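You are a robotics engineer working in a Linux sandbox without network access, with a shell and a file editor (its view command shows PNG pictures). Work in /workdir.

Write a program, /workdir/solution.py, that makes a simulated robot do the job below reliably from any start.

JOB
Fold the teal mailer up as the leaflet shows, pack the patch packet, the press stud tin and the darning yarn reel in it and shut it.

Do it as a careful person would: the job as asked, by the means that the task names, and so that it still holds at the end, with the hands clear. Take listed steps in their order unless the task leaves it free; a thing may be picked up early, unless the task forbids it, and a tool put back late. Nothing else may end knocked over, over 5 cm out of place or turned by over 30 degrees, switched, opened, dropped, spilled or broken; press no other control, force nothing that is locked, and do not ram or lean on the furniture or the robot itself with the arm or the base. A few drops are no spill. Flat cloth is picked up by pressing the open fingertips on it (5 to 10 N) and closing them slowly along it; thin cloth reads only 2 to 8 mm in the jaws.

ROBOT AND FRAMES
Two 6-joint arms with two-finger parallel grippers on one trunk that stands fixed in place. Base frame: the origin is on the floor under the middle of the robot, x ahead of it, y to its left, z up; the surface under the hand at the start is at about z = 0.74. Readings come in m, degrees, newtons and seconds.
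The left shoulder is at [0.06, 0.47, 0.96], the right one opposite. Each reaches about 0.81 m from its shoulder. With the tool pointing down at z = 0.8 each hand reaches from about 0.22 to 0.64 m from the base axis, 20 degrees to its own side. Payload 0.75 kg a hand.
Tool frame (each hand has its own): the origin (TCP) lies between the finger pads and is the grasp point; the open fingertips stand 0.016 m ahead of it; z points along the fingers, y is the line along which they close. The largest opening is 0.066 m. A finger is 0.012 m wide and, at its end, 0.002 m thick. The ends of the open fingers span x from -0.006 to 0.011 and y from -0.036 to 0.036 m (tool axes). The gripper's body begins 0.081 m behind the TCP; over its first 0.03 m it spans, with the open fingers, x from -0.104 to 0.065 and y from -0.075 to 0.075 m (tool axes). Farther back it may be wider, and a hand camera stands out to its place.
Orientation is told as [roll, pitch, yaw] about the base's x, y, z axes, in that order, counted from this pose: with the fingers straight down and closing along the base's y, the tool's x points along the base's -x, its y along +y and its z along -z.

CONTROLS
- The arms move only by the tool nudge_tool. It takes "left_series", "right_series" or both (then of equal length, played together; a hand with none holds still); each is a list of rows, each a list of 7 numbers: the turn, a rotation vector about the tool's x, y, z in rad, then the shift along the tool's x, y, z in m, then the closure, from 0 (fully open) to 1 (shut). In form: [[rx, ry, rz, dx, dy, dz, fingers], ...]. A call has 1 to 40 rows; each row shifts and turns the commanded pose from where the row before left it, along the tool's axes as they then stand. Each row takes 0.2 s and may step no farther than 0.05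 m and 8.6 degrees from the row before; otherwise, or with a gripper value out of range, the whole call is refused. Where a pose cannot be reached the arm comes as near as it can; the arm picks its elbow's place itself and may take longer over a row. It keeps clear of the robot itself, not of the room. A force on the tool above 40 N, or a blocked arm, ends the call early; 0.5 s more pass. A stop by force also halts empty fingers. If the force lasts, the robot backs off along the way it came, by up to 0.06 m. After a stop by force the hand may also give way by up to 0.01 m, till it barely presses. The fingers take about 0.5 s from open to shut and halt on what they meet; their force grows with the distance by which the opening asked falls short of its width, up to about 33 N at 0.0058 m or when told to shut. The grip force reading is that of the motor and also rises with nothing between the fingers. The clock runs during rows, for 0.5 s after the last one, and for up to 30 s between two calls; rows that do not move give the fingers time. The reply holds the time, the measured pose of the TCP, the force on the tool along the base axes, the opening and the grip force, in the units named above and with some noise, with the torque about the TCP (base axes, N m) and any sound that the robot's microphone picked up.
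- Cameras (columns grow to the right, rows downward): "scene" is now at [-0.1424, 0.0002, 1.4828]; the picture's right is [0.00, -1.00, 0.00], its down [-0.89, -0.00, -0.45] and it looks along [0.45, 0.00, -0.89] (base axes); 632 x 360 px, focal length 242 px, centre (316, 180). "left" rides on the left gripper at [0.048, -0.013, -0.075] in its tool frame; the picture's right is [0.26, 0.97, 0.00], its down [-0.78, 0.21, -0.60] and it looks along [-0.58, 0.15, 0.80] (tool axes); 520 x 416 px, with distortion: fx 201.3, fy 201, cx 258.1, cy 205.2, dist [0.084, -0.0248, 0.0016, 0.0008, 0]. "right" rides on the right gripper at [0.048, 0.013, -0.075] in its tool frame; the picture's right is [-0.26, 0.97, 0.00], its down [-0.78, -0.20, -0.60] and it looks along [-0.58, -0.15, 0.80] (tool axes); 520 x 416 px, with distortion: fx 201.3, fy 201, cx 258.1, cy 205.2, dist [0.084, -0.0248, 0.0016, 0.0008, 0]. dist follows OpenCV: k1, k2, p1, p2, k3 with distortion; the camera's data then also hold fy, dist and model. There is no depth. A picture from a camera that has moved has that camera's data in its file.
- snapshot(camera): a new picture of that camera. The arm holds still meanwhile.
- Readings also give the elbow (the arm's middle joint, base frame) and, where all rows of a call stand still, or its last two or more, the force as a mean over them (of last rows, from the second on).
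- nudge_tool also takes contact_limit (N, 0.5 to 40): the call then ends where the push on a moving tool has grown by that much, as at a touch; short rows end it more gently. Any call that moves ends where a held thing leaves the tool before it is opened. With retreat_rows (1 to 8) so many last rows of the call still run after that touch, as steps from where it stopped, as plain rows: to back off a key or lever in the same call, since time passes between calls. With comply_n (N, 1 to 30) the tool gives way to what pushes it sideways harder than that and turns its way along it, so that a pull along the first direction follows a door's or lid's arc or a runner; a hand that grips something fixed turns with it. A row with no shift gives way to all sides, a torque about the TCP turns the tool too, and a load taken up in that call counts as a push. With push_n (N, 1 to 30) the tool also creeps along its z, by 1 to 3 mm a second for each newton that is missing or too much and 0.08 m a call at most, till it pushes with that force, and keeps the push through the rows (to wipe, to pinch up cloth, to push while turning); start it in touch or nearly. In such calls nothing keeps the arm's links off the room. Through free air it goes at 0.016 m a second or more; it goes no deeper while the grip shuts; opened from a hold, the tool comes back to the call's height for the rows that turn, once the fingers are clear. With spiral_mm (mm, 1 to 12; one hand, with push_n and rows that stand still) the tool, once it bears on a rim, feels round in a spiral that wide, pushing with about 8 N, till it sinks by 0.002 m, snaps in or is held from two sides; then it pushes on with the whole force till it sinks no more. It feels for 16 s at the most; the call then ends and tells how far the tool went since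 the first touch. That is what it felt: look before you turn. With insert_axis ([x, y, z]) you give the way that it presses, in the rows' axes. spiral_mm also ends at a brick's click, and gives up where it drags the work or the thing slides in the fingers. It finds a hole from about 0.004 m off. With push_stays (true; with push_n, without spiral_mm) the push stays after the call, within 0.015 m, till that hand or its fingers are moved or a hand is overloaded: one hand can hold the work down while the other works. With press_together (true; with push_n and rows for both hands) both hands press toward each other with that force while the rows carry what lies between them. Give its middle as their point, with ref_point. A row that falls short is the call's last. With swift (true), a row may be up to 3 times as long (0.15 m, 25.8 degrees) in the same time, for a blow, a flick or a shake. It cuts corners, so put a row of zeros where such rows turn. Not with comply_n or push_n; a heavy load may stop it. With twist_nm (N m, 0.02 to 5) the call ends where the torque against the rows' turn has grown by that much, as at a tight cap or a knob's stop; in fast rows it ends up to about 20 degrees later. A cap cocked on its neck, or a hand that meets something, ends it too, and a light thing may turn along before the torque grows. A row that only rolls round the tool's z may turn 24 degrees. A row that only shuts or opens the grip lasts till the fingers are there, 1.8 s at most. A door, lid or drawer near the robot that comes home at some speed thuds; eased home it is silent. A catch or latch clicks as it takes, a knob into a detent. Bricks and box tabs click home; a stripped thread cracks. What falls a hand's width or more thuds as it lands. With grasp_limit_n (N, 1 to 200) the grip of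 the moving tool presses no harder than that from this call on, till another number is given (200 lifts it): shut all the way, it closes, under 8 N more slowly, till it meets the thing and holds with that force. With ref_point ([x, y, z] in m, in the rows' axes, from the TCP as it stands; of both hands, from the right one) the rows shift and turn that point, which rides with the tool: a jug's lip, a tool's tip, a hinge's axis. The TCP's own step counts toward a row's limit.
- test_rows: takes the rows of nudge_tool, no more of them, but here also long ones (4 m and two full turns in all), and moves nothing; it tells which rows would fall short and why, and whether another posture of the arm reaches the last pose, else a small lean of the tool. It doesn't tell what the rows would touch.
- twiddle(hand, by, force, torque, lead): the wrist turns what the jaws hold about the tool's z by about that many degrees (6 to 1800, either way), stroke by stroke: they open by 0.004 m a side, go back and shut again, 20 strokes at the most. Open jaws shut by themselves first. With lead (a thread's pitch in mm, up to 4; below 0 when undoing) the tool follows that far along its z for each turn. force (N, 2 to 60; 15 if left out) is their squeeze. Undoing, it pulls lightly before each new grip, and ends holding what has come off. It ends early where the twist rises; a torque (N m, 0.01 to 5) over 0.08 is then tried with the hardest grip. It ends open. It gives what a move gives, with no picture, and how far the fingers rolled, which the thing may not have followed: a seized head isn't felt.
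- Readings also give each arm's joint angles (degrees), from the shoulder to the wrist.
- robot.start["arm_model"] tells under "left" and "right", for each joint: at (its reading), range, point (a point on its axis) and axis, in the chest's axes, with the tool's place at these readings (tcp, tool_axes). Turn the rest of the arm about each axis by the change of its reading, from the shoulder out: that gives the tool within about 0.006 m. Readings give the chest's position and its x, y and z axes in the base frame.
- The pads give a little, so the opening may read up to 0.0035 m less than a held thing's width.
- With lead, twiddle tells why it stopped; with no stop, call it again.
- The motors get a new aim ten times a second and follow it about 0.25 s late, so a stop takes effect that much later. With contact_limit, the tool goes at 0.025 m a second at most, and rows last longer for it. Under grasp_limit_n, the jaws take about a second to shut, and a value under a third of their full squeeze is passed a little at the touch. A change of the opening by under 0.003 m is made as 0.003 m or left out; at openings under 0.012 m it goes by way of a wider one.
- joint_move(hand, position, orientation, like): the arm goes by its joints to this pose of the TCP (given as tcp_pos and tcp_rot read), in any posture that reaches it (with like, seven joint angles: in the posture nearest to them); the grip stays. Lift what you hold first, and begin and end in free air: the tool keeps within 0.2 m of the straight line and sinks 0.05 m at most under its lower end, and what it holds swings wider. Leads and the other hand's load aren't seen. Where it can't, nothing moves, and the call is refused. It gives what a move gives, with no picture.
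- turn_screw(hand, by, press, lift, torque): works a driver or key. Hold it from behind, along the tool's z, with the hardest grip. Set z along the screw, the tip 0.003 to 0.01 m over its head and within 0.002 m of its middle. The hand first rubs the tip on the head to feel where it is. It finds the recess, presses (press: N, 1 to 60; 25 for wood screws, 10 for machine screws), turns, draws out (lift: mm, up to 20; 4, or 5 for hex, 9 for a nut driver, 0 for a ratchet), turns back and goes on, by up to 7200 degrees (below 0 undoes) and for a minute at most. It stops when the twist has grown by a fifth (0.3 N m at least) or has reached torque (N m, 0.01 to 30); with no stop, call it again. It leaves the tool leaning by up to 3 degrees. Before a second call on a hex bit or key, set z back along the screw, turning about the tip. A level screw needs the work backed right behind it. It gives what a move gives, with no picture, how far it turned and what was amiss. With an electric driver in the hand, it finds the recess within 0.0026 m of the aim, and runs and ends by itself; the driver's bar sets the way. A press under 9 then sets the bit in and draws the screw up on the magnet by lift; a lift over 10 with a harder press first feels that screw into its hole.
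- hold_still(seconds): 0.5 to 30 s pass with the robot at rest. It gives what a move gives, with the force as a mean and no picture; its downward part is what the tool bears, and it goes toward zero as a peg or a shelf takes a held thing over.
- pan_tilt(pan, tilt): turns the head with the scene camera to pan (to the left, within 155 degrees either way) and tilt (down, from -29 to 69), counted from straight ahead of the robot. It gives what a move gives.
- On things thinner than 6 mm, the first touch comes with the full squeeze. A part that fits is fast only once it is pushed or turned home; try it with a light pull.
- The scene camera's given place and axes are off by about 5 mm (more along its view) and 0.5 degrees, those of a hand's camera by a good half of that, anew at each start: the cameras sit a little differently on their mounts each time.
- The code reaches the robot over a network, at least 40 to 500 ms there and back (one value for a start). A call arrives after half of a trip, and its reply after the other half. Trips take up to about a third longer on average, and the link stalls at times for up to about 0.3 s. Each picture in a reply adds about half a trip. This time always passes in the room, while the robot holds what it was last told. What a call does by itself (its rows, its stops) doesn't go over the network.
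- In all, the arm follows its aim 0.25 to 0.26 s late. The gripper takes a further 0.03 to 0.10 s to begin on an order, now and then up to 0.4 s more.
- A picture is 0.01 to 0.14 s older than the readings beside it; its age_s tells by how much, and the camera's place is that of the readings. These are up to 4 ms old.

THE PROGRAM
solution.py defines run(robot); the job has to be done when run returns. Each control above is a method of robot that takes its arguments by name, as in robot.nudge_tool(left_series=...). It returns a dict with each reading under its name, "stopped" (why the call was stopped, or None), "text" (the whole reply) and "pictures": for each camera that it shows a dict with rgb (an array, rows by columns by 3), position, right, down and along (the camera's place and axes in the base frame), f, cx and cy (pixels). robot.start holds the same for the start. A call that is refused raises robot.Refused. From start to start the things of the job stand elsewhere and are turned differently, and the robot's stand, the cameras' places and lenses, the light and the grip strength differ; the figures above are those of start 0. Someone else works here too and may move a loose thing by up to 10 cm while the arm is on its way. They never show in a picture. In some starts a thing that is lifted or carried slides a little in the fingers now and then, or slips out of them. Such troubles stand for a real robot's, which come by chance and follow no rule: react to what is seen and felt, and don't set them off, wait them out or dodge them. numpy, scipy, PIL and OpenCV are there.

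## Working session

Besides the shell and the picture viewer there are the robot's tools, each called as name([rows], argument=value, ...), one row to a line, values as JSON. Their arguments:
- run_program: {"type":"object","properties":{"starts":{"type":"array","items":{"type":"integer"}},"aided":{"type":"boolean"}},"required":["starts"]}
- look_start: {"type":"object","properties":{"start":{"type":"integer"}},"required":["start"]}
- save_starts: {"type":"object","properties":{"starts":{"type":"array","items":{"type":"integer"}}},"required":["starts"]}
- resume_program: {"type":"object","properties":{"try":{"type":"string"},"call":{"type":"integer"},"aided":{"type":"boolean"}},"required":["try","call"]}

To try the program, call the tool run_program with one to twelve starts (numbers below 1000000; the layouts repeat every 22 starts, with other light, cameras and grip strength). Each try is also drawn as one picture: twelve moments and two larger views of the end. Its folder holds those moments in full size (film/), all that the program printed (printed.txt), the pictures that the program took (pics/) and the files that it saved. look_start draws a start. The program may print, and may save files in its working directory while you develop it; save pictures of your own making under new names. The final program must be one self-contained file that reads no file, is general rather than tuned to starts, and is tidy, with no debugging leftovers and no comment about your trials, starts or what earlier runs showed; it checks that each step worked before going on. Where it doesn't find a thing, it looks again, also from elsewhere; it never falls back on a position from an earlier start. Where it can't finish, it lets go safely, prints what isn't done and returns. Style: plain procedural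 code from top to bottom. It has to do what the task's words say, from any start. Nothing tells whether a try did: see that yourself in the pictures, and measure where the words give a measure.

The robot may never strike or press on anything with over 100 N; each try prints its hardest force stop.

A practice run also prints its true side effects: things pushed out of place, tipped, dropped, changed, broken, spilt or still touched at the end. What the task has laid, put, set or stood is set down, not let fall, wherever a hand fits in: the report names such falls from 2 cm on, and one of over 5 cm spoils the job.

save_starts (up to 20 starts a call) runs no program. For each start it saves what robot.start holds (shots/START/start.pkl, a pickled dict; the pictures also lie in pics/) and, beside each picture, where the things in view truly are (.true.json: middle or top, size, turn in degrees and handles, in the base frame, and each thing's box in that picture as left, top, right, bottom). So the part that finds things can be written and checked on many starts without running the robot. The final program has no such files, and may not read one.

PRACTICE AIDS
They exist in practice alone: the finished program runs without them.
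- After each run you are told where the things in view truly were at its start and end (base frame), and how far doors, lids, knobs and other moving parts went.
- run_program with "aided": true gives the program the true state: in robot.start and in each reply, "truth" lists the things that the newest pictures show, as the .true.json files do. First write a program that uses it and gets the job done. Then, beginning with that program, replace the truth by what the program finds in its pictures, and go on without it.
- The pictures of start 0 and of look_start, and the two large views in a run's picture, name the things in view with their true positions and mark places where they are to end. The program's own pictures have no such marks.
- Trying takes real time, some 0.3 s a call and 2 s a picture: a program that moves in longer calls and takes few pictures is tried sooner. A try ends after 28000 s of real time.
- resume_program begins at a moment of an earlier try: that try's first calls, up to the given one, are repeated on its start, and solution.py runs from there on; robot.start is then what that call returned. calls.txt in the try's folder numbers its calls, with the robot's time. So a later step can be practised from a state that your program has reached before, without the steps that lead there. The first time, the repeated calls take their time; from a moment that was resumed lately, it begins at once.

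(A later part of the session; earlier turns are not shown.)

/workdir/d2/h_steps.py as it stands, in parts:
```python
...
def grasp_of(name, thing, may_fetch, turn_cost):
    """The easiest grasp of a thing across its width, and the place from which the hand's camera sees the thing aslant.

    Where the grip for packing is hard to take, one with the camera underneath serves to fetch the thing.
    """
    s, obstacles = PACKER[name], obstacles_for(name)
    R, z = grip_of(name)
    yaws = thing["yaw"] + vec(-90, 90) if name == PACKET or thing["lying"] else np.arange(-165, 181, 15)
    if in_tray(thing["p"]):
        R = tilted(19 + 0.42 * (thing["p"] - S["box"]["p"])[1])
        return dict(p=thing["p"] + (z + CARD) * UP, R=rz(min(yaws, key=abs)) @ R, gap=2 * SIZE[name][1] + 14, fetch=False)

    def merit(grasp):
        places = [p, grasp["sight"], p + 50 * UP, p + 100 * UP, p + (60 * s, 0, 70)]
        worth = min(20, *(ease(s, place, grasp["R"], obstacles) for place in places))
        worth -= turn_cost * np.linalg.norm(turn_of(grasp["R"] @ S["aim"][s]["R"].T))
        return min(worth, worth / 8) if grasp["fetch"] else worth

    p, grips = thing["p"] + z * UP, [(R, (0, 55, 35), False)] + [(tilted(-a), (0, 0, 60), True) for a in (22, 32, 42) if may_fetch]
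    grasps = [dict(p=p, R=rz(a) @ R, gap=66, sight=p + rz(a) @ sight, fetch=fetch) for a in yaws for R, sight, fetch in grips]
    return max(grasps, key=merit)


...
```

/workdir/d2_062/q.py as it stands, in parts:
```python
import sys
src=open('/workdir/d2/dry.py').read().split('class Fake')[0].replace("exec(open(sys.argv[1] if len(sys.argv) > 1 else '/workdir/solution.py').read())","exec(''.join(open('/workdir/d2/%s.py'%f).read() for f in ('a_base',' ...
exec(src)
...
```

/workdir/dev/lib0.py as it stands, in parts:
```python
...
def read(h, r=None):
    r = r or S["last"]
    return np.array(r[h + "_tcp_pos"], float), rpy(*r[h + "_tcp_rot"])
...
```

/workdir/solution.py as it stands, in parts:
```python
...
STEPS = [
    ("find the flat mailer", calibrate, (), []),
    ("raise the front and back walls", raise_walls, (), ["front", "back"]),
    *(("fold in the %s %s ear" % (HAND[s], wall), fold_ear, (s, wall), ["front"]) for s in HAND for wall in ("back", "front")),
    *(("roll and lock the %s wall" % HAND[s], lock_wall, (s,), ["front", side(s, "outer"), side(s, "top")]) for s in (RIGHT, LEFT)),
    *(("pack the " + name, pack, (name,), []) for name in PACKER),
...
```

```bash
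cd /workdir && sed -i 's/for a in (22, 32, 42) if may_fetch/for a in (20, 32) if may_fetch/' d2/h_steps.py && cat mk.sh && cat d2/c_dev.py && cat call.sh && ls -d runs/* tries/* 2>/dev/null | tail -5; ls
```

```text
# sh mk.sh [mark RUN...] -> solution.py (dev build); prints the call numbers to resume from
cat d2/a_base.py d2/b_move.py d2/c_dev.py d2/e_see.py d2/f_find.py d2/g_look.py d2/h_steps.py d2/z_run.py > solution.py
if [ -n "$1" ]; then m=$1; shift; echo "FROM = '$*'.split()" >> solution.py; for r in $*; do echo $r $(sh call.sh $r $m); done; fi
true

import pickle, sys
np.set_printoptions(precision=1, suppress=True, linewidth=200)
DRY = "dry" in globals()
if not DRY:
    def print(*a): open("out.txt", "a").write(" ".join(str(x) for x in a) + "\n")
    def dev_check(tracks, shapes): pass
RES = []; LOG = []; HIST = {}
KEEP = ("command", "joints", "aim", "heading", "trim", "hold", "box", "arm", "mount", "droop", "things", "doubt", "widths", "fetching", "fresh", "gauge", "truebox", "trueitems", "step")
def dev_after():
    if DRY: return
    RES.append({s: (S["joints"][s].copy(), motor_joints(s), S["heading"][s].copy(), S["trim"][s].copy(), S["aim"][s]["push"], s in S["hold"], S["reply"]["t"]) for s in S["joints"]})
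    for l in S["reply"]["text"].split("\n"):
        if l and not l.startswith(("t:", "left_", "right_", "chest", "head pan", "left joints", "right joints", "stops so far")): print("   >>", l)
def mark(name):
    if DRY: print("==", name, round(S["reply"]["t"])); return
    S["nsnap_at"] = S.get("nsnap", -1); HIST[name] = pickle.dumps({k: S[k] for k in KEEP if k in S}); pickle.dump(HIST, open("state.pkl", "wb")); pickle.dump(LOG + [dict(tag="end", count=S.get("nsnap", -1) + 1)], open("log.pkl", "wb")); pickle.dump(RES, open("res.pkl", "wb"))
    print("== MARK", name, "t", S["reply"]["t"])
def resume(robot):
    import glob
    best = None
    for run in FROM:
        d = min(glob.glob("/workdir/runs/" + run + "*"), key=len); H = pickle.load(open(d + "/state.pkl", "rb"))
        for name, t in dict(re.findall(r"MARK (\S+) t (\S+)", open(d + "/out.txt").read())).items():
            st = pickle.loads(H[name]); off = abs(float(t) - robot.start["t"]) + sum(np.linalg.norm(fk(s, st["joints"][s])[0] - pose_read(s)[0]) for s in HAND) / 20
            if best is None or off < best[0]: best = (off, name, H, run)
    _, name, H, run = best; HIST.update(H); S.update(pickle.loads(H[name])); print("resumed", run, name, round(best[0], 1))
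    S["fault"] = list(globals().get("FAULT_FOR", {}).get(run, []))
    return {"both": "cal", "tuck": "wings"}.get(name, name)
TRUE = {"front wall": ("front", (0, -82.75)), "back wall": ("back", (0, 82.9)), "lid": ("lid", (0, 164.1)), "tuck flap": ("tuck", (0, 242))}
for _s in HAND:
    for _a, _b, _c in (("front ear", "front ear", (113.6, -81.6)), ("back ear", "back ear", (113.6, 81.6)), ("outer wall", "outer", (122.4, 0)), ("wall top", "top", (154.8, 0)), ("inner wall", "inner", (186.5, 0)), ("lid wing", "wing", (103.4, 165))):
        TRUE[side(_s, _a)] = (side(_s, _b), (_s * _c[0], _c[1]))
def true_box(truth, box):
    T = {t["name"].replace("teal mailer ", ""): t for t in truth}; box = dict(box); pts = []
    for k, (name, c) in TRUE.items():
        if k in T: box[name] = T[k]["now"]; pts.append((name, vec(*c, MID), to_table(T[k]["centre"])))
    if "teal mailer" in T: pts.append(("base", vec(0, 0, MID), to_table(T["teal mailer"]["centre"])))
    if len(pts) < 3: return box
    free = [k for k in ("back", "front") if k not in T and k + " wall" not in T and any(n in (("lid", "tuck", "left wing", "right wing") if k == "back" else ("left front ear", "right front ear")) for n, _, _ in pts)]
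    B = np.array([p for _, _, p in pts])
    def res(x):
        F = frames(dict(box, p=x[:3], R=turn(x[3:6]), **dict(zip(free, x[6:])))); A = np.array([F[n][0] + F[n][1] @ c for n, c, _ in pts])
        return np.r_[(A - B).ravel(), (x[3:6] - turn_of(box["R"])) * 0.02, (x[6:] - [box[k] for k in free]) * 0.02]
    x = least_squares(res, np.r_[box["p"], turn_of(box["R"]), [box[k] for k in free]], loss="soft_l1", f_scale=0.5).x
    return dict(box, p=x[:3], R=turn(x[3:6]), seen=[n for n, _, _ in pts] + free, **dict(zip(free, x[6:])))
def short(n): return n.replace("left ", "L").replace("right ", "R").replace("front ear", "fe").replace("back ear", "be")
def dev_dry(): return DRY
def dev_note(*a):
    if not DRY: print("   .", *a)
def where():
    import inspect
    f = [f for f in inspect.stack() if not f.function.startswith("dev_") and f.function not in ("where", "look", "snap")]
    return f[0].function + ("<" + f[1].function if f[0].function in ("pinch", "square_up") else "")
SNAPS = []
def dev_snap(s, r):
    S["nsnap"] = S.get("nsnap", -1) + 1; SNAPS.append(dict(s=s, n=S["nsnap"], reply={k: v for k, v in S["reply"].items() if k not in ("pictures", "arm_model", "truth")}))
    if "truth" in r: dev_truth(r["truth"])
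def dev_truth(truth):
    box = true_box(truth, S.get("truebox") or flat_box(0, 350)); S["seen"] = S.get("seen", set()) | set(box.pop("seen", [])); S["truebox"] = box
    for t in truth:
        if t["name"] in SIZE:
            p = to_table(t["centre"]); old = S.setdefault("trueitems", {}).get(t["name"]); S["trueitems"][t["name"]] = (p, t["yaw"], t["tilt"])
            if old is None or np.linalg.norm(old[0] - p) > 3: print("   ITEM", t["name"], gauged(dict(p=p, R=EYE))["p"], t["yaw"], t["tilt"], "t", S["reply"]["t"])
def gauged(box):
    p, R = S.get("gauge", (np.zeros(3), EYE)); return dict(box, p=p + R @ box["p"], R=R @ box["R"])
def dev_calibrated(support):
    LOG.append(dict(tag="cal", snaps=SNAPS[:], box=S["box"], arm=dict(S["arm"]), mount=dict(S["mount"]))); SNAPS.clear()
    print("cal support", np.array(support).round(2) * 100)
    if "truebox" in S:
        t = S["truebox"]; R = rz(yaw_of(S["box"]) - yaw_of(t)); S["gauge"] = ((S["box"]["p"] - R @ t["p"]) * (1, 1, 0), R)
        S["fault"] = next((list(f) for k, f in FAULTS.items() if np.linalg.norm(t["p"][:2] - k) < 2.5), [])
        print("   true", t["p"], round(yaw_of(t), 1), "gauge", S["box"]["p"] - t["p"], round(yaw_of(S["box"]) - yaw_of(t), 2))
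def shape_text(box, seen=None):
    plain = lambda k: abs(box[k]) < 1.5 or (S["doubt"][k] <= 0.5 and abs(S["box"][k]) > 50 and abs(box[k] - S["box"][k]) < 4)
    return "p %s r %s " % (box["p"], turn_of(box["R"])) + " ".join("%s=%.0f%s" % (short(k), box[k], "" if seen is None or k in seen else "?") for k in CREASES if not plain(k))
def hold_text(box):
    out = ""
    for s, hold in S["hold"].items():
        p0, R0 = frames(box)[hold[0]]; p, R = tip_pose(s)
        out += " | %s dp %s dr %s err %s F %s" % (HAND[s][0].upper(), (R0.T @ (p - p0) - hold[1]).round(), turn_of(R0.T @ R @ hold[2].T).round(), (p - S["aim"][s]["p"]).round(), (TO_TABLE @ S["reply"][HAND[s] + "_ft_force"]).round())
    return out
def dev_before(box, doubt, holds): S["before"] = dict(guess=box, doubt=[*doubt, *(S["doubt"][k] for k in CREASES)], holds=holds, prior=S["box"])
def dev_looked(views, sigma, support):
    box = S["box"]; e = dict(S["before"], tag=where(), snaps=SNAPS[-len(views):], box=box, arm=dict(S["arm"]), mount=dict(S["mount"]), hold=dict(S["hold"]), sigma=sigma); SNAPS.clear(); seen = S.pop("seen", set())
    if "truth" in S["robot"].start:
        t = e["true"] = gauged(S["truebox"]); e["seen"] = seen
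        print("#%d" % len(LOG), e["tag"], "t%d" % S["reply"]["t"], shape_text(t, seen), "ERR", box["p"] - t["p"], turn_of(box["R"] @ t["R"].T), " ".join("%s%+.0f" % (short(k), box[k] - t[k]) for k in CREASES if abs(box[k] - t[k]) > 3 and k in seen), "n", support)
    else: print("#%d" % len(LOG), e["tag"], "t%d" % S["reply"]["t"], "EST", shape_text(box), "n", support, "cover %.2f" % cover(views[0], box))
    LOG.append(e)
def dev_peek(*cams):
    if DRY or "truth" not in S["robot"].start or S.get("step", 0) < globals().get("PEEK_FROM", 0): return
    for s in (SCENE, *cams): snap(s)
    t = gauged(S["truebox"]); seen = S.pop("seen", set())
    print("#%d" % len(LOG), "(" + where() + ")", "t%d" % S["reply"]["t"], shape_text(t, seen), hold_text(t))
    LOG.append(dict(tag=where(), snaps=SNAPS[-1 - len(cams):], true=t, seen=seen, box=S["box"], arm=dict(S["arm"]), mount=dict(S["mount"]), hold=dict(S["hold"]))); SNAPS.clear()
def dev_tray_view(name):
    s = PACKER[name]; move({s: [dict(parked(s), p=vec(50 * s, 330, 170), gap=66), {}]}); find_in(snap(s), name, vec(10 * s, 380, 0), (150, 130)); move({s: [parked(s)]})

MARKS = "cal walls lbe lfe rbe rfe rwall lwall packet tin reel creased wings shut".split()
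def dev_skip(i):
    if i == 0 and S["robot"].start["t"] > 1:
        name = resume(S["robot"]); S["first"] = globals().get("FIRST", S.get("step")) if name == "trouble" else MARKS.index(name) + 1
        if name == "trouble": draw_back(); look_afresh(STEPS[S["first"]][3])
    S["step"] = i
    return i < S.get("first", 0)
def dev_attempt(*step):
    try: return attempt(*step)
    except Exception:
        import traceback; print(traceback.format_exc()); mark("crash"); return False
FAULTS = {}
def dev_fault(tag):
    """dev: opens a hand at a chosen moment, to try the recovery"""
    if DRY or "fault" not in S or not S["fault"] or S["fault"][0][0] != tag: return
    _, s, *rows = S["fault"].pop(0); print("   FAULT", tag, s); keep = S["aim"][s]["gap"]; w = S["widths"].pop(s)
    play({s: [dict(S["aim"][s], gap=min(w + 14, 66))] * 6}); move({s: [backed(S["aim"][s], 25 if s not in S["hold"] else 45)]}); play({s: [dict(S["aim"][s], gap=keep)] * 8}); S["widths"][s] = w; check_grips()
def dev_over(tag, s, way):
    if not DRY and S.get("fault") and S["fault"][0][0] == tag: move({s: way}); dev_fault(tag)
def dev_layout(n):
    import json, glob
    T = json.load(open(glob.glob('/workdir/shots/%d/pics/*scene*.true.json' % n)[0])); T = T if isinstance(T, list) else [x for x in T.values() if isinstance(x, list)][0]
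    return tuple(float(v) for v in to_table([t for t in T if t["name"] == "teal mailer"][0]["centre"])[:2].round(1))

def dev_shove(tag):
    """dev: raises a false alarm at a chosen moment, after dragging the tray with the left hand"""
    if DRY or not S.get("fault") or S["fault"][0][0] != tag: return
    _, shift = S["fault"].pop(0); print("   FAULT", tag, shift)
    if any(shift): move({LEFT: [dict(p=S["aim"][LEFT]["p"] + shift, rows=8)]})
    require(False, "injected alarm")

def dev_displace():
    """dev: slides the tray away and forgets about it"""
    if DRY or not S.get("fault") or S["fault"][0][0] != "displace": return
    _, to = S["fault"].pop(0); print("   FAULT displace", to); look_at_lid(); box = S["box"]; slide_tray(to); S["box"] = box
# usage: sh call.sh RUN mark -> call number
d=$(ls -d runs/$1* | head -1); t=$(grep "MARK $2 " $d/out.txt | tail -1 | awk '{print $5}'); awk -v t=$t '$2<=t+0.05 && $4!="snapshot"{n=$1} END{print n}' $d/calls.txt
runs/064_start63
runs/064_start64
runs/064_start65
runs/064_start77
runs/064_start91
__pycache__
call.sh
d2
d2_045
d2_046
d2_048
d2_050
d2_062
dev
ed.py
final.py
final_050.py
final_062.py
hp.py
key.sh
lv.py
mk.sh
mkfinal.py
o.sh
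oo.sh
pics
probe.py
pv.py
runs
s2.sh
s3.sh
sh.py
shots
solution.py
start0
sum.sh
tr.py
v
```

```bash
cd /workdir && sh mk.sh && echo "PEEK_FROM = 8" >> solution.py && python3 d2/dry.py solution.py 2>&1 | tail -25
```

```text
  f1118-1126 crease_wings:1553 hands=24(@8) Lbody=13(rail/tuck@8)
  f1127-1135 crease_wings:1553 hands=23(@7) Rbody=13(rail/tuck@8)
  f1145-1150 let_go:1068 Lfing=1(Lwing@0) Rfing=1(Rwing@0)
== creased 325
  f1167-1182 slide_tray:1328 Lfing=-6(Louter@13) Rfing=-6(Router@13)
  f1183-1202 slide_tray:1331 Lfing=1(Louter@0) Rfing=1(Router@0)
  f1203-1234 squeeze_wings:1570 Lfing=-8(Lwing@30) Rfing=-8(Rwing@29)
  f1235-1246 squeeze_wings:1574 Lfing=-9(Lwing@2) Rfing=-8(Rwing@2)
== wings 348
  f1261-1284 back_tray:1595 Rbody=12(rail/Rwing@22) Rfing=-2(back@22) Rjoint=5(q1=62@18)
  f1285-1303 pinch:1048 Lreach=13
  f1304-1305 pinch:1055 hands=19(@1) Lreach=15
  f1306-1311 pinch:1057 hands=20(@0) Lfing=0(tuck@3) Lreach=16
  f1312-1330 crease_tuck:1615 Lbody=10(rail/front@18) Lplat=-4
  f1338-1343 let_go:1068 Lfing=3(tuck@0)
  f1344-1359 leave_tray:1602 Rjoint=6(q1=61@1)
== tuck 382
  f1373-1396 back_tray:1595 Rbody=12(rail/Rwing@22) Rfing=-2(back@22) Rjoint=5(q1=62@18)
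  f1397-1434 tuck_in:1637 hands=23(@25) Lbody=17(cam/tuck@33) Lfing=-9(tuck@35) Lreach=10
  f1441-1445 tuck_in:1645 Lplat=19
  f1446-1448 tuck_in:1645 Lplat=15
  f1449-1458 tuck_in:1653 Lplat=15
  f1468-1483 leave_tray:1602 Rjoint=6(q1=61@1)
== shut 415
The mailer is folded, packed and shut.
```

run_program(starts=[91], aided=true)

```text
start 91: the program ran to its end; ended at 632 s after 380 calls; force stops 0; side effects: none; picture: runs/065_start91/film.png
truly, at the start (base frame, m): teal mailer middle [0.329, -0.014, 0.741], turned -96.0 degrees; patch packet middle [0.472, 0.223, 0.749], turned -27.0 degrees; teal mailer inside top [0.333, -0.014, 0.743], turned -96.0 degrees; press stud tin middle [0.417, -0.222, 0.75], turned -58.0 degrees; darning yarn reel middle [0.59, -0.176, 0.755], turned -101.0 degrees; teal mailer right back ear middle [0.398, -0.136, 0.741], turned to 0.0 degrees (shut 90.0, open 0.0); teal mailer right wall top middle [0.312, -0.168, 0.741], turned to 0.0 degrees (shut 90.0, open 0.0); teal mailer left wall top middle [0.346, 0.14, 0.741], turned to 0.0 degrees (shut 90.0, open 0.0); teal mailer left outer wall middle [0.343, 0.108, 0.741], turned to -0.0 degrees (shut 90.0, open 0.0); teal mailer right outer wall middle [0.316, -0.135, 0.741], turned to -0.0 degrees (shut 90.0, open 0.0); teal mailer right inner wall middle [0.309, -0.199, 0.741], turned to 0.0 degrees (shut 90.0, open 0.0); teal mailer left inner wall middle [0.35, 0.172, 0.741], turned to 0.0 degrees (shut 90.0, open 0.0); teal mailer left front ear middle [0.261, 0.108, 0.741], turned to -0.0 degrees (shut 90.0, open 0.0); teal mailer right lid wing middle [0.482, -0.134, 0.741], turned to 0.0 degrees (shut 90.0, open 0.0); teal mailer left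 back ear middle [0.423, 0.09, 0.741], turned to 0.0 degrees (shut 90.0, open 0.0); teal mailer right front ear middle [0.236, -0.117, 0.741], turned to -0.0 degrees (shut 90.0, open 0.0)
truly, at the end (base frame, m): teal mailer middle [0.374, 0.009, 0.741], turned -93.0 degrees; teal mailer left wall top middle [0.378, 0.099, 0.8], turned to 89.8 degrees (shut 90.0, open 0.0); teal mailer left outer wall middle [0.378, 0.103, 0.771], turned to 89.5 degrees (shut 90.0, open 0.0); teal mailer right wall top middle [0.369, -0.081, 0.8], turned to 87.6 degrees (shut 90.0, open 0.0); teal mailer left inner wall middle [0.378, 0.095, 0.771], turned to 89.5 degrees (shut 90.0, open 0.0); teal mailer left lid wing middle [0.378, 0.089, 0.776], turned to 95.4 degrees (shut 90.0, open 0.0); teal mailer right outer wall middle [0.369, -0.084, 0.771], turned to 89.5 degrees (shut 90.0, open 0.0); teal mailer right inner wall middle [0.369, -0.077, 0.771], turned to 91.6 degrees (shut 90.0, open 0.0); teal mailer right lid wing middle [0.371, -0.072, 0.776], turned to 92.2 degrees (shut 90.0, open 0.0); teal mailer lid middle [0.374, 0.009, 0.797], turned to 91.5 degrees (shut 90.0, open 0.0); teal mailer back wall middle [0.427, 0.007, 0.771], turned to 91.1 degrees (shut 90.0, open 0.0); teal mailer tuck flap middle [0.322, 0.012, 0.769], turned to 88.1 degrees (shut 90.0, open 0.0); teal mailer front wall middle [0.319, 0.012, 0.77], turned to 89.3 degrees (shut 90.0, open 0.0); mailer leaflet middle [0.768, 0.044, 0.873], turned -92.0 degrees
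truly, parts that move: teal mailer right back ear turns from 90 (shut) to 0 (open) degrees: 0 at the start, -12.4 to 161.3 on the way, 89.5 at the end; teal mailer right wall top turns from 90 (shut) to 0 (open) degrees: 0 at the start, 0 to 98.1 on the way, 87.6 at the end; teal mailer left wall top turns from 90 (shut) to 0 (open) degrees: 0 at the start, 0 to 98.7 on the way, 89.8 at the end; teal mailer left outer wall turns from 90 (shut) to 0 (open) degrees: -0 at the start, -1.2 to 90.2 on the way, 89.5 at the end; teal mailer right outer wall turns from 90 (shut) to 0 (open) degrees: -0 at the start, -1.2 to 90 on the way, 89.5 at the end; teal mailer right inner wall turns from 90 (shut) to 0 (open) degrees: 0 at the start, 0 to 109.7 on the way, 91.6 at the end; teal mailer left inner wall turns from 90 (shut) to 0 (open) degrees: 0 at the start, 0 to 109.6 on the way, 89.5 at the end; teal mailer left front ear turns from 90 (shut) to 0 (open) degrees: -0 at the start, -0 to 165.4 on the way, 89.5 at the end
```

```bash
cd /workdir && sed -n '/MARK lwall/,/MARK reel/p' runs/065_start91/out.txt | cut -c1-220; grep -c Trouble runs/065_start91/out.txt; grep ITEM runs/065_start91/out.txt
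```

```text
== MARK lwall t 351.5
#38 hold_front t358 p [ -1.2 370.5   0.6] r [-0.2  0.2 -0.2] front=90 back=89 ERR [ 0.6  1.9 -0.4] [ 0.  -0.3 -0.2] Ltop-4 Linner+4 n 153
#39 centre_tray t365 p [  1.  370.1   0.3] r [0. 0. 0.] front=91 back=89 ERR [ 0.3  2.7 -0.4] [-0.1 -0.1 -0.2] Ltop-4 Linner+4 n 211
   . find patch packet 0 0.9 [-322.  469.    0.] 64 False
   . find patch packet 0 0.9 [-322.  469.    0.] 64 False
   . find patch packet -1 0.9 [-320.  468.    0.] 64 False
   . grasp patch packet [-320.  468.    7.] False [  6.7  28.8 151.6]
   . patch packet gap 43.2
#40 (pick_up) t377 p [  1.1 370.3   0.3] r [ 0.1 -0.   0. ] front=91 back=89 
   ITEM patch packet [-190.5  353.5   84. ] 180.0 1 t 384.8
#41 pack t384 p [  1.  370.4   0.2] r [0.2 0.  0. ] front=90 back=89 ERR [ 1.2  1.4 -0.1] [-0.4 -0.3 -0.1] Ltop-4 Linner+4 n 256
   ITEM patch packet [-38.7 378.4  12. ] 179.0 1 t 389.2
#42 (set_down) t389 p [ -0.4 369.7   0.3] r [ 0.3  0.  -0.4] front=90 back=89 
   ITEM patch packet [-41.7 377.4  12. ] 178.0 0 t 399.7
#43 pack t399 p [ -3.5 368.    0.3] r [ 0.1 -0.  -1.8] front=91 back=89 ERR [ 0.3  2.6 -0.4] [-0.2 -0.1 -0.2] Ltop-4 Linner+4 n 210
   . in tray patch packet 1.0
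== MARK packet t 399.7
#44 centre_tray t399 p [ -3.5 368.    0.3] r [ 0.1 -0.  -1.8] front=91 back=89 ERR [ 0.2  2.6 -0.4] [-0.2 -0.  -0.1] Ltop-4 Linner+4 n 209
   . find press stud tin 0 0.69 [304. 417.   0.] 0 False
   . find press stud tin 0 0.69 [304. 417.   0.] 0 False
   . find press stud tin 1 0.75 [303. 421.   0.] 0 False
   . grasp press stud tin [303. 421.   8.] False [   9.4  -35.1 -146.4]
   . press stud tin gap 47.0
#45 (pick_up) t411 p [ -3.6 367.9   0.4] r [ 0.  -0.  -1.8] front=91 back=90 
   ITEM press stud tin [186.5 343.7  87. ] 91.0 0 t 418.0
#46 pack t418 p [ -3.7 368.    0.3] r [ 0.1  0.  -1.8] front=90 back=90 ERR [-0.6  1.7 -0.2] [-0.3  0.2 -0.1] Ltop-4 Linner+4 n 258
   ITEM patch packet [-38.7 376.4  12. ] 179.0 0 t 422.6
   ITEM press stud tin [ 37.3 388.8  15. ] 91.0 0 t 422.6
#47 (set_down) t422 p [ -0.2 367.1   0.2] r [ 0.  -0.  -1.1] front=90 back=90 
   ITEM patch packet [-35.7 374.4  12. ] 179.0 0 t 433.5
#48 pack t433 p [  3.  365.8   0.2] r [ 0.4 -0.  -0.2] front=90 back=89 ERR [-0.1  2.8 -0.3] [-0.4 -0.1 -0.2] Ltop-4 Linner+4 n 208
   . in tray press stud tin 1.0
== MARK tin t 433.5
#49 centre_tray t433 p [  3.  365.8   0.2] r [ 0.4 -0.  -0.2] front=90 back=89 ERR [ 0.1  2.8 -0.2] [-0.4 -0.  -0.2] Ltop-4 Linner+4 n 211
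   . find darning yarn reel 0 0.91 [173. 591.   0.] 0 False
   . find darning yarn reel 0 0.85 [168. 565.   0.] 79 True
   . find darning yarn reel 0 0.91 [173. 591.   0.] 0 False
   . find darning yarn reel 0 0.85 [168. 565.   0.] 79 True
   . find darning yarn reel 1 0.7 [172. 595.   0.] 0 False
   . find darning yarn reel 1 0.63 [170. 570.   0.] 83 True
   . grasp darning yarn reel [172. 595.  13.] True [ -0.  -49.6 173. ]
   . darning yarn reel gap 32.9
#50 (pick_up) t448 p [  3.  365.6   0.4] r [-0.   0.  -0.2] front=91 back=90 
   ITEM darning yarn reel [228.6 496.   15. ] -102.0 0 t 451.4
#51 (set_down) t451 p [  2.9 365.7   0.3] r [ 0.1  0.  -0.2] front=90 back=90 
   . find darning yarn reel 0 0.92 [229. 496.   0.] 0 False
   . find darning yarn reel 0 0.82 [221. 471.   0.] 75 True
   . find darning yarn reel 1 0.68 [225. 498.   0.] 0 False
   . find darning yarn reel 1 0.5 [249. 498.   0.] -2 True
   . grasp darning yarn reel [225. 498.  13.] False [  8.7  -8.7 -89.7]
   . darning yarn reel gap 32.9
#52 (pick_up) t470 p [  3.  365.7   0.3] r [ 0.1  0.  -0.2] front=90 back=90 
   ITEM darning yarn reel [193.5 346.8  91. ] -12.0 0 t 476.0
#53 pack t476 p [  3.  365.7   0.3] r [ 0.1  0.  -0.2] front=90 back=90 ERR [-0.5  1.7 -0.2] [-0.2  0.1 -0.1] Ltop-4 n 272
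   ITEM darning yarn reel [  6.5 349.7  20. ] -12.0 1 t 480.7
#54 (set_down) t480 p [  3.  365.7   0.2] r [ 0.2 -0.  -0.2] front=90 back=90 
#55 pack t491 p [  2.8 365.8   0.3] r [ 0.2  0.  -0.3] front=91 back=89 ERR [ 0.   2.8 -0.3] [-0.3 -0.1 -0.1] Ltop-4 Linner+4 n 211
   . in tray darning yarn reel 1.0
== MARK reel t 491.4
0
   ITEM patch packet [-223.  472.    9.] -27.0 0 t 5.0
   ITEM press stud tin [222. 417.  10.] -58.0 0 t 5.0
   ITEM darning yarn reel [176. 590.  15.] -101.0 0 t 5.0
   ITEM patch packet [-320.2  467.8    9. ] -27.0 0 t 93.4
   ITEM press stud tin [304.1 419.4  10. ] -57.0 0 t 112.9
   ITEM patch packet [-190.5  353.5   84. ] 180.0 1 t 384.8
   ITEM patch packet [-38.7 378.4  12. ] 179.0 1 t 389.2
   ITEM patch packet [-41.7 377.4  12. ] 178.0 0 t 399.7
   ITEM press stud tin [186.5 343.7  87. ] 91.0 0 t 418.0
   ITEM patch packet [-38.7 376.4  12. ] 179.0 0 t 422.6
   ITEM press stud tin [ 37.3 388.8  15. ] 91.0 0 t 422.6
   ITEM patch packet [-35.7 374.4  12. ] 179.0 0 t 433.5
   ITEM darning yarn reel [228.6 496.   15. ] -102.0 0 t 451.4
   ITEM darning yarn reel [193.5 346.8  91. ] -12.0 0 t 476.0
   ITEM darning yarn reel [  6.5 349.7  20. ] -12.0 1 t 480.7
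   ITEM patch packet [-44.7 377.4  12. ] 179.0 0 t 536.6
   ITEM press stud tin [ 32.2 392.8  13. ] 92.0 0 t 536.6
   ITEM darning yarn reel [ -0.5 353.6  18. ] -11.0 0 t 536.6
   ITEM patch packet [-48.7 380.3  12. ] -180.0 0 t 539.8
   ITEM press stud tin [ 28.2 395.8  13. ] 93.0 0 t 539.8
   ITEM darning yarn reel [ -4.6 356.6  18. ] -11.0 0 t 539.8
   ITEM patch packet [-49.7 383.3  12. ] 179.0 0 t 608.1
   ITEM darning yarn reel [ -4.6 359.6  18. ] -11.0 0 t 608.1
   ITEM patch packet [-50.7 386.3  12. ] 178.0 0 t 610.5
   ITEM darning yarn reel [ -5.6 362.6  18. ] -12.0 0 t 610.5
```

View /workdir/runs/065_start91/film.png

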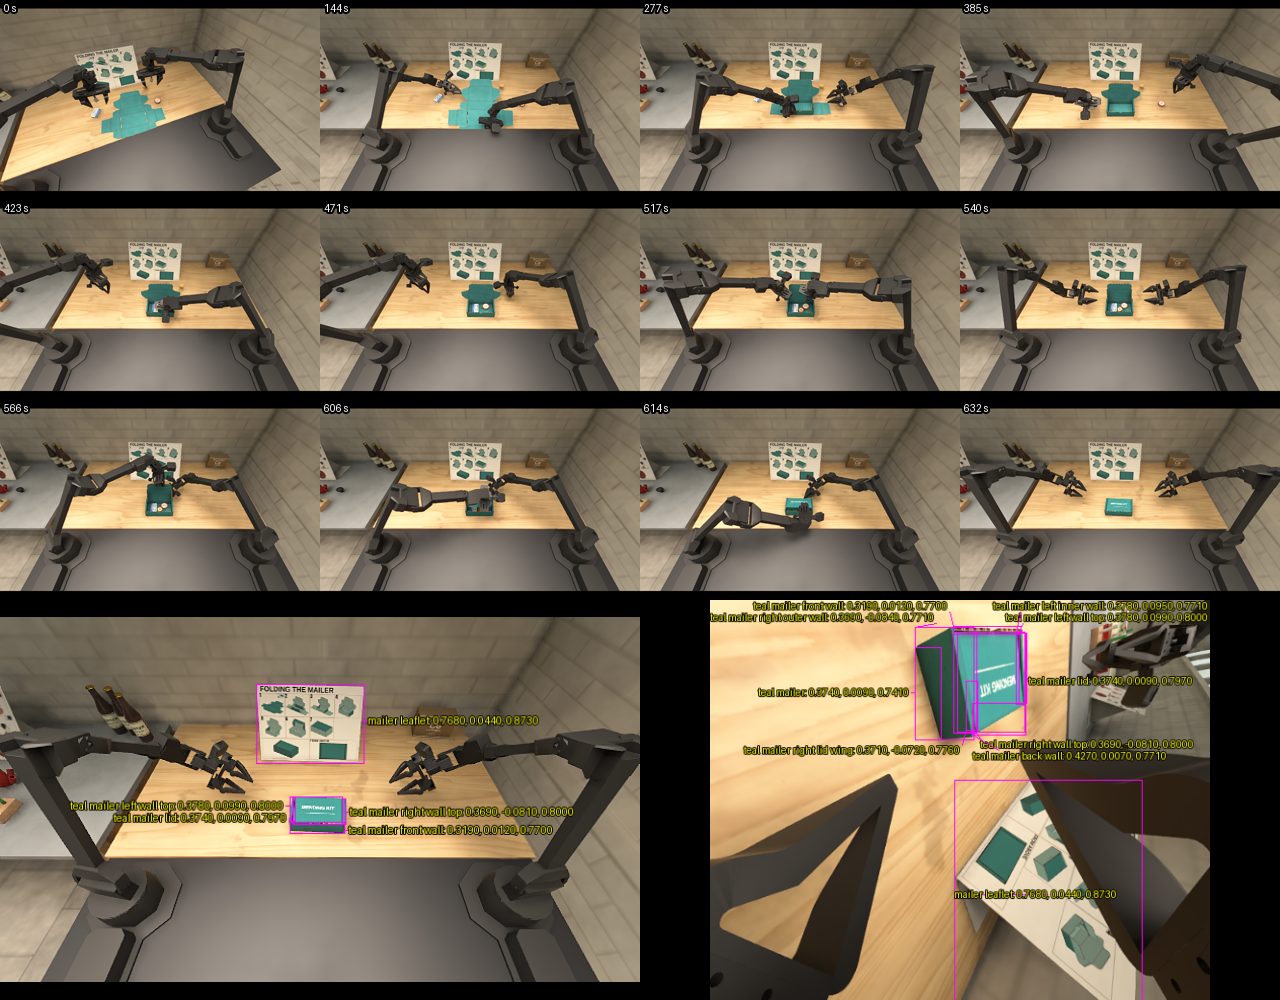

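```bash
cd /workdir && sh mk.sh lwall 049_start22 049_start35 049_start32 049_start39 && python3 - <<'EOF'
t=open('/workdir/solution.py').read()
a='return min(worth, worth / 8) if grasp["fetch"] else worth'
assert a in t
t=t.replace(a,'return worth + 30 * grasp["fetch"]')
t+="\nSTEPS = STEPS[:11]\nPEEK_FROM = 8\n"
open('/workdir/solution.py','w').write(t)
EOF
grep -n "LEAST_SCORE =" solution.py
```

```text
049_start22 216
049_start35 211
049_start32 209
049_start39 209
839:LEAST_SCORE = {PACKET: 0.68, TIN: 0.5, REEL: 0.52}
```

resume_program(try="049_start22", call=216, aided=true)

```text
start 22: the program ran to its end; ended at 552 s after 95 calls; force stops 0; side effects: none; picture: runs/066_start22/film.png
truly, at the start (base frame, m): teal mailer middle [0.367, -0.061, 0.741], turned -109.0 degrees; patch packet middle [0.491, 0.206, 0.749], turned 33.0 degrees; teal mailer inside top [0.371, -0.063, 0.743], turned -109.0 degrees; press stud tin middle [0.392, -0.326, 0.75], turned -70.0 degrees; darning yarn reel middle [0.536, -0.29, 0.755], turned -91.0 degrees; teal mailer right lid wing middle [0.49, -0.212, 0.741], turned to 0.0 degrees (shut 90.0, open 0.0); teal mailer right back ear middle [0.408, -0.195, 0.741], turned to 0.0 degrees (shut 90.0, open 0.0); teal mailer left front ear middle [0.326, 0.072, 0.741], turned to -0.0 degrees (shut 90.0, open 0.0); teal mailer left outer wall middle [0.406, 0.054, 0.741], turned to -0.0 degrees (shut 90.0, open 0.0); teal mailer left wall top middle [0.417, 0.085, 0.741], turned to 0.0 degrees (shut 90.0, open 0.0); teal mailer left inner wall middle [0.427, 0.115, 0.741], turned to 0.0 degrees (shut 90.0, open 0.0); teal mailer right inner wall middle [0.307, -0.238, 0.741], turned to 0.0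 degrees (shut 90.0, open 0.0); teal mailer front wall middle [0.289, -0.035, 0.741], turned to 0.0 degrees (shut 90.0, open 0.0); teal mailer right wall top middle [0.317, -0.208, 0.741], turned to 0.0 degrees (shut 90.0, open 0.0); teal mailer right outer wall middle [0.327, -0.177, 0.741], turned to -0.0 degrees (shut 90.0, open 0.0); teal mailer lid middle [0.523, -0.115, 0.741], turned to -0.0 degrees (shut 90.0, open 0.0)
truly, at the end (base frame, m): teal mailer middle [0.363, 0.001, 0.741], turned -89.0 degrees; patch packet middle [0.37, 0.042, 0.752], turned -2.0 degrees; teal mailer inside top [0.367, 0.001, 0.743], turned -89.0 degrees; press stud tin middle [0.387, -0.035, 0.753], turned 65.0 degrees; darning yarn reel middle [0.35, -0.003, 0.758], turned -13.0 degrees; teal mailer right lid wing middle [0.419, -0.102, 0.853], turned to 0.9 degrees (shut 90.0, open 0.0); teal mailer left lid wing middle [0.416, 0.105, 0.853], turned to 1.3 degrees (shut 90.0, open 0.0); teal mailer right wall top middle [0.364, -0.089, 0.799], turned to 94.5 degrees (shut 90.0, open 0.0); teal mailer left wall top middle [0.362, 0.091, 0.8], turned to 90.1 degrees (shut 90.0, open 0.0); teal mailer right outer wall middle [0.364, -0.093, 0.771], turned to 89.5 degrees (shut 90.0, open 0.0); teal mailer right front ear middle [0.334, -0.09, 0.769], turned to 89.5 degrees (shut 90.0, open 0.0); teal mailer right inner wall middle [0.364, -0.086, 0.77], turned to 84.8 degrees (shut 90.0, open 0.0); teal mailer left outer wall middle [0.362, 0.094, 0.771], turned to 89.5 degrees (shut 90.0, open 0.0); teal mailer left inner wall middle [0.362, 0.087, 0.771], turned to 89.2 degrees (shut 90.0, open 0.0); teal mailer tuck flap middle [0.419, 0.002, 0.93], turned to -0.0 degrees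 (shut 90.0, open 0.0); teal mailer lid middle [0.418, 0.001, 0.852], turned to -0.2 degrees (shut 90.0, open 0.0)
truly, parts that move: teal mailer right lid wing turns from 90 (shut) to 0 (open) degrees: 0 at the start, 0 to 0.9 on the way, 0.9 at the end; teal mailer right back ear turns from 90 (shut) to 0 (open) degrees: 0 at the start, -13.7 to 160.7 on the way, 89.5 at the end; teal mailer left front ear turns from 90 (shut) to 0 (open) degrees: -0 at the start, -0 to 163.3 on the way, 89.5 at the end; teal mailer left outer wall turns from 90 (shut) to 0 (open) degrees: -0 at the start, -1.3 to 90.3 on the way, 89.5 at the end; teal mailer left wall top turns from 90 (shut) to 0 (open) degrees: 0 at the start, 0 to 98.9 on the way, 90.1 at the end; teal mailer left inner wall turns from 90 (shut) to 0 (open) degrees: 0 at the start, 0 to 107.5 on the way, 89.2 at the end; teal mailer right inner wall turns from 90 (shut) to 0 (open) degrees: 0 at the start, 0 to 108.9 on the way, 84.8 at the end; teal mailer front wall turns from 90 (shut) to 0 (open) degrees: 0 at the start, -3.7 to 90.7 on the way, 90.4 at the end
```

resume_program(try="049_start35", call=211, aided=true)

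```text
start 35: the program ran to its end; ended at 513 s after 93 calls; force stops 0; side effects: none; picture: runs/067_start35/film.png
truly, at the start (base frame, m): teal mailer middle [0.388, -0.088, 0.741], turned -116.0 degrees; patch packet middle [0.32, 0.173, 0.749], turned -24.0 degrees; teal mailer inside top [0.392, -0.089, 0.743], turned -116.0 degrees; press stud tin middle [0.386, -0.326, 0.75], turned -91.0 degrees; darning yarn reel middle [0.466, -0.326, 0.755], turned -108.0 degrees; teal mailer front wall middle [0.314, -0.051, 0.741], turned to 0.0 degrees (shut 90.0, open 0.0); teal mailer left front ear middle [0.365, 0.05, 0.741], turned to -0.0 degrees (shut 90.0, open 0.0); teal mailer left outer wall middle [0.442, 0.022, 0.741], turned to -0.0 degrees (shut 90.0, open 0.0); teal mailer right front ear middle [0.265, -0.154, 0.741], turned to -0.0 degrees (shut 90.0, open 0.0); teal mailer left wall top middle [0.456, 0.051, 0.741], turned to 0.0 degrees (shut 90.0, open 0.0); teal mailer left inner wall middle [0.47, 0.08, 0.741], turned to 0.0 degrees (shut 90.0, open 0.0); teal mailer right outer wall middle [0.335, -0.198, 0.741], turned to -0.0 degrees (shut 90.0, open 0.0); teal mailer back wall middle [0.463, -0.124, 0.741], turned to -0.0 degrees (shut 90.0, open 0.0); teal mailer left back ear middle [0.512, -0.021, 0.741], turned to 0.0 degrees (shut 90.0, open 0.0); teal mailer right wall top middle [0.32, -0.227, 0.741], turned to 0.0 degrees (shut 90.0, open 0.0); teal mailer right back ear middle [0.412, -0.226, 0.741], turned to 0.0 degrees (shut 90.0, open 0.0)
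truly, at the end (base frame, m): teal mailer middle [0.368, -0.003, 0.741], turned -90.0 degrees; patch packet middle [0.377, 0.035, 0.752], turned 179.0 degrees; teal mailer inside top [0.372, -0.003, 0.743], turned -90.0 degrees; press stud tin middle [0.391, -0.039, 0.753], turned 89.0 degrees; darning yarn reel middle [0.354, -0.008, 0.758], turned 40.0 degrees; teal mailer right lid wing middle [0.422, -0.106, 0.853], turned to 0.6 degrees (shut 90.0, open 0.0); teal mailer left lid wing middle [0.422, 0.1, 0.853], turned to 0.5 degrees (shut 90.0, open 0.0); teal mailer right wall top middle [0.368, -0.093, 0.799], turned to 92.7 degrees (shut 90.0, open 0.0); teal mailer left wall top middle [0.367, 0.087, 0.799], turned to 92.5 degrees (shut 90.0, open 0.0); teal mailer right outer wall middle [0.368, -0.097, 0.771], turned to 89.5 degrees (shut 90.0, open 0.0); teal mailer right front ear middle [0.338, -0.093, 0.769], turned to 89.5 degrees (shut 90.0, open 0.0); teal mailer left outer wall middle [0.367, 0.09, 0.771], turned to 89.5 degrees (shut 90.0, open 0.0); teal mailer right inner wall middle [0.368, -0.09, 0.771], turned to 86.5 degrees (shut 90.0, open 0.0); teal mailer left inner wall middle [0.367, 0.083, 0.771], turned to 86.8 degrees (shut 90.0, open 0.0); teal mailer tuck flap middle [0.423, -0.003, 0.93], turned to 0.0 degrees (shut 90.0, open 0.0); teal mailer lid middle [0.422, -0.003, 0.852], turned to 0.0 degrees (shut 90.0, open 0.0)
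truly, parts that move: teal mailer front wall turns from 90 (shut) to 0 (open) degrees: 0 at the start, -3.4 to 90.1 on the way, 90.1 at the end; teal mailer left front ear turns from 90 (shut) to 0 (open) degrees: -0 at the start, -0 to 165.8 on the way, 89.5 at the end; teal mailer left outer wall turns from 90 (shut) to 0 (open) degrees: -0 at the start, -1.2 to 90.4 on the way, 89.5 at the end; teal mailer right front ear turns from 90 (shut) to 0 (open) degrees: -0 at the start, -1.7 to 164.5 on the way, 89.5 at the end; teal mailer left wall top turns from 90 (shut) to 0 (open) degrees: 0 at the start, 0 to 98.8 on the way, 92.5 at the end; teal mailer left inner wall turns from 90 (shut) to 0 (open) degrees: 0 at the start, 0 to 107.2 on the way, 86.8 at the end; teal mailer right outer wall turns from 90 (shut) to 0 (open) degrees: -0 at the start, -1.3 to 90.4 on the way, 89.5 at the end; teal mailer back wall turns from 90 (shut) to 0 (open) degrees: -0 at the start, -0.4 to 145.6 on the way, 89.5 at the end
```

resume_program(try="049_start32", call=209, aided=true)

```text
start 32: the program ran to its end; ended at 513 s after 100 calls; force stops 0; side effects: none; picture: runs/068_start32/film.png
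truly, at the start (base frame, m): teal mailer middle [0.366, -0.017, 0.741], turned -94.0 degrees; patch packet middle [0.496, 0.297, 0.749], turned -14.0 degrees; teal mailer inside top [0.37, -0.017, 0.743], turned -94.0 degrees; press stud tin middle [0.381, -0.352, 0.75], turned -83.0 degrees; darning yarn reel middle [0.514, -0.235, 0.755], turned -62.0 degrees; teal mailer left outer wall middle [0.376, 0.105, 0.741], turned to -0.0 degrees (shut 90.0, open 0.0); teal mailer left front ear middle [0.294, 0.103, 0.741], turned to -0.0 degrees (shut 90.0, open 0.0); teal mailer left wall top middle [0.378, 0.137, 0.741], turned to 0.0 degrees (shut 90.0, open 0.0); teal mailer front wall middle [0.284, -0.011, 0.741], turned to 0.0 degrees (shut 90.0, open 0.0); teal mailer left back ear middle [0.457, 0.09, 0.741], turned to 0.0 degrees (shut 90.0, open 0.0); teal mailer left inner wall middle [0.381, 0.169, 0.741], turned to 0.0 degrees (shut 90.0, open 0.0); teal mailer back wall middle [0.449, -0.023, 0.741], turned to -0.0 degrees (shut 90.0, open 0.0); teal mailer right wall top middle [0.354, -0.171, 0.741], turned to 0.0 degrees (shut 90.0, open 0.0); teal mailer right outer wall middle [0.357, -0.139, 0.741], turned to -0.0 degrees (shut 90.0, open 0.0); teal mailer right front ear middle [0.276, -0.124, 0.741], turned to -0.0 degrees (shut 90.0, open 0.0); teal mailer right inner wall middle [0.352, -0.203, 0.741], turned to 0.0 degrees (shut 90.0, open 0.0)
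truly, at the end (base frame, m): teal mailer middle [0.367, 0.001, 0.741], turned -90.0 degrees; patch packet middle [0.377, 0.038, 0.752], turned -180.0 degrees; teal mailer inside top [0.371, 0.001, 0.743], turned -90.0 degrees; press stud tin middle [0.389, -0.034, 0.753], turned 65.0 degrees; darning yarn reel middle [0.351, -0.001, 0.758], turned -153.0 degrees; teal mailer left lid wing middle [0.422, 0.104, 0.853], turned to 0.3 degrees (shut 90.0, open 0.0); teal mailer right lid wing middle [0.421, -0.103, 0.853], turned to 1.0 degrees (shut 90.0, open 0.0); teal mailer right wall top middle [0.367, -0.089, 0.799], turned to 92.7 degrees (shut 90.0, open 0.0); teal mailer left wall top middle [0.368, 0.091, 0.799], turned to 93.7 degrees (shut 90.0, open 0.0); teal mailer right outer wall middle [0.367, -0.093, 0.771], turned to 89.5 degrees (shut 90.0, open 0.0); teal mailer left outer wall middle [0.368, 0.094, 0.771], turned to 89.5 degrees (shut 90.0, open 0.0); teal mailer right inner wall middle [0.367, -0.086, 0.771], turned to 86.6 degrees (shut 90.0, open 0.0); teal mailer left inner wall middle [0.368, 0.087, 0.771], turned to 85.6 degrees (shut 90.0, open 0.0); teal mailer tuck flap middle [0.421, 0.001, 0.93], turned to -0.0 degrees (shut 90.0, open 0.0); teal mailer lid middle [0.422, 0.001, 0.852], turned to 0.7 degrees (shut 90.0, open 0.0); teal mailer front wall middle [0.313, 0.001, 0.77], turned to 90.3 degrees (shut 90.0, open 0.0)
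truly, parts that move: teal mailer left outer wall turns from 90 (shut) to 0 (open) degrees: -0 at the start, -1.3 to 90.3 on the way, 89.5 at the end; teal mailer left front ear turns from 90 (shut) to 0 (open) degrees: -0 at the start, -0 to 163 on the way, 89.5 at the end; teal mailer left wall top turns from 90 (shut) to 0 (open) degrees: 0 at the start, 0 to 99 on the way, 93.7 at the end; teal mailer front wall turns from 90 (shut) to 0 (open) degrees: 0 at the start, -3.6 to 91.1 on the way, 90.3 at the end; teal mailer left back ear turns from 90 (shut) to 0 (open) degrees: 0 at the start, -28.2 to 162.4 on the way, 89.5 at the end; teal mailer left inner wall turns from 90 (shut) to 0 (open) degrees: 0 at the start, 0 to 107.8 on the way, 85.6 at the end; teal mailer back wall turns from 90 (shut) to 0 (open) degrees: -0 at the start, -0.5 to 144 on the way, 89.5 at the end; teal mailer right wall top turns from 90 (shut) to 0 (open) degrees: 0 at the start, 0 to 98.4 on the way, 92.7 at the end
```

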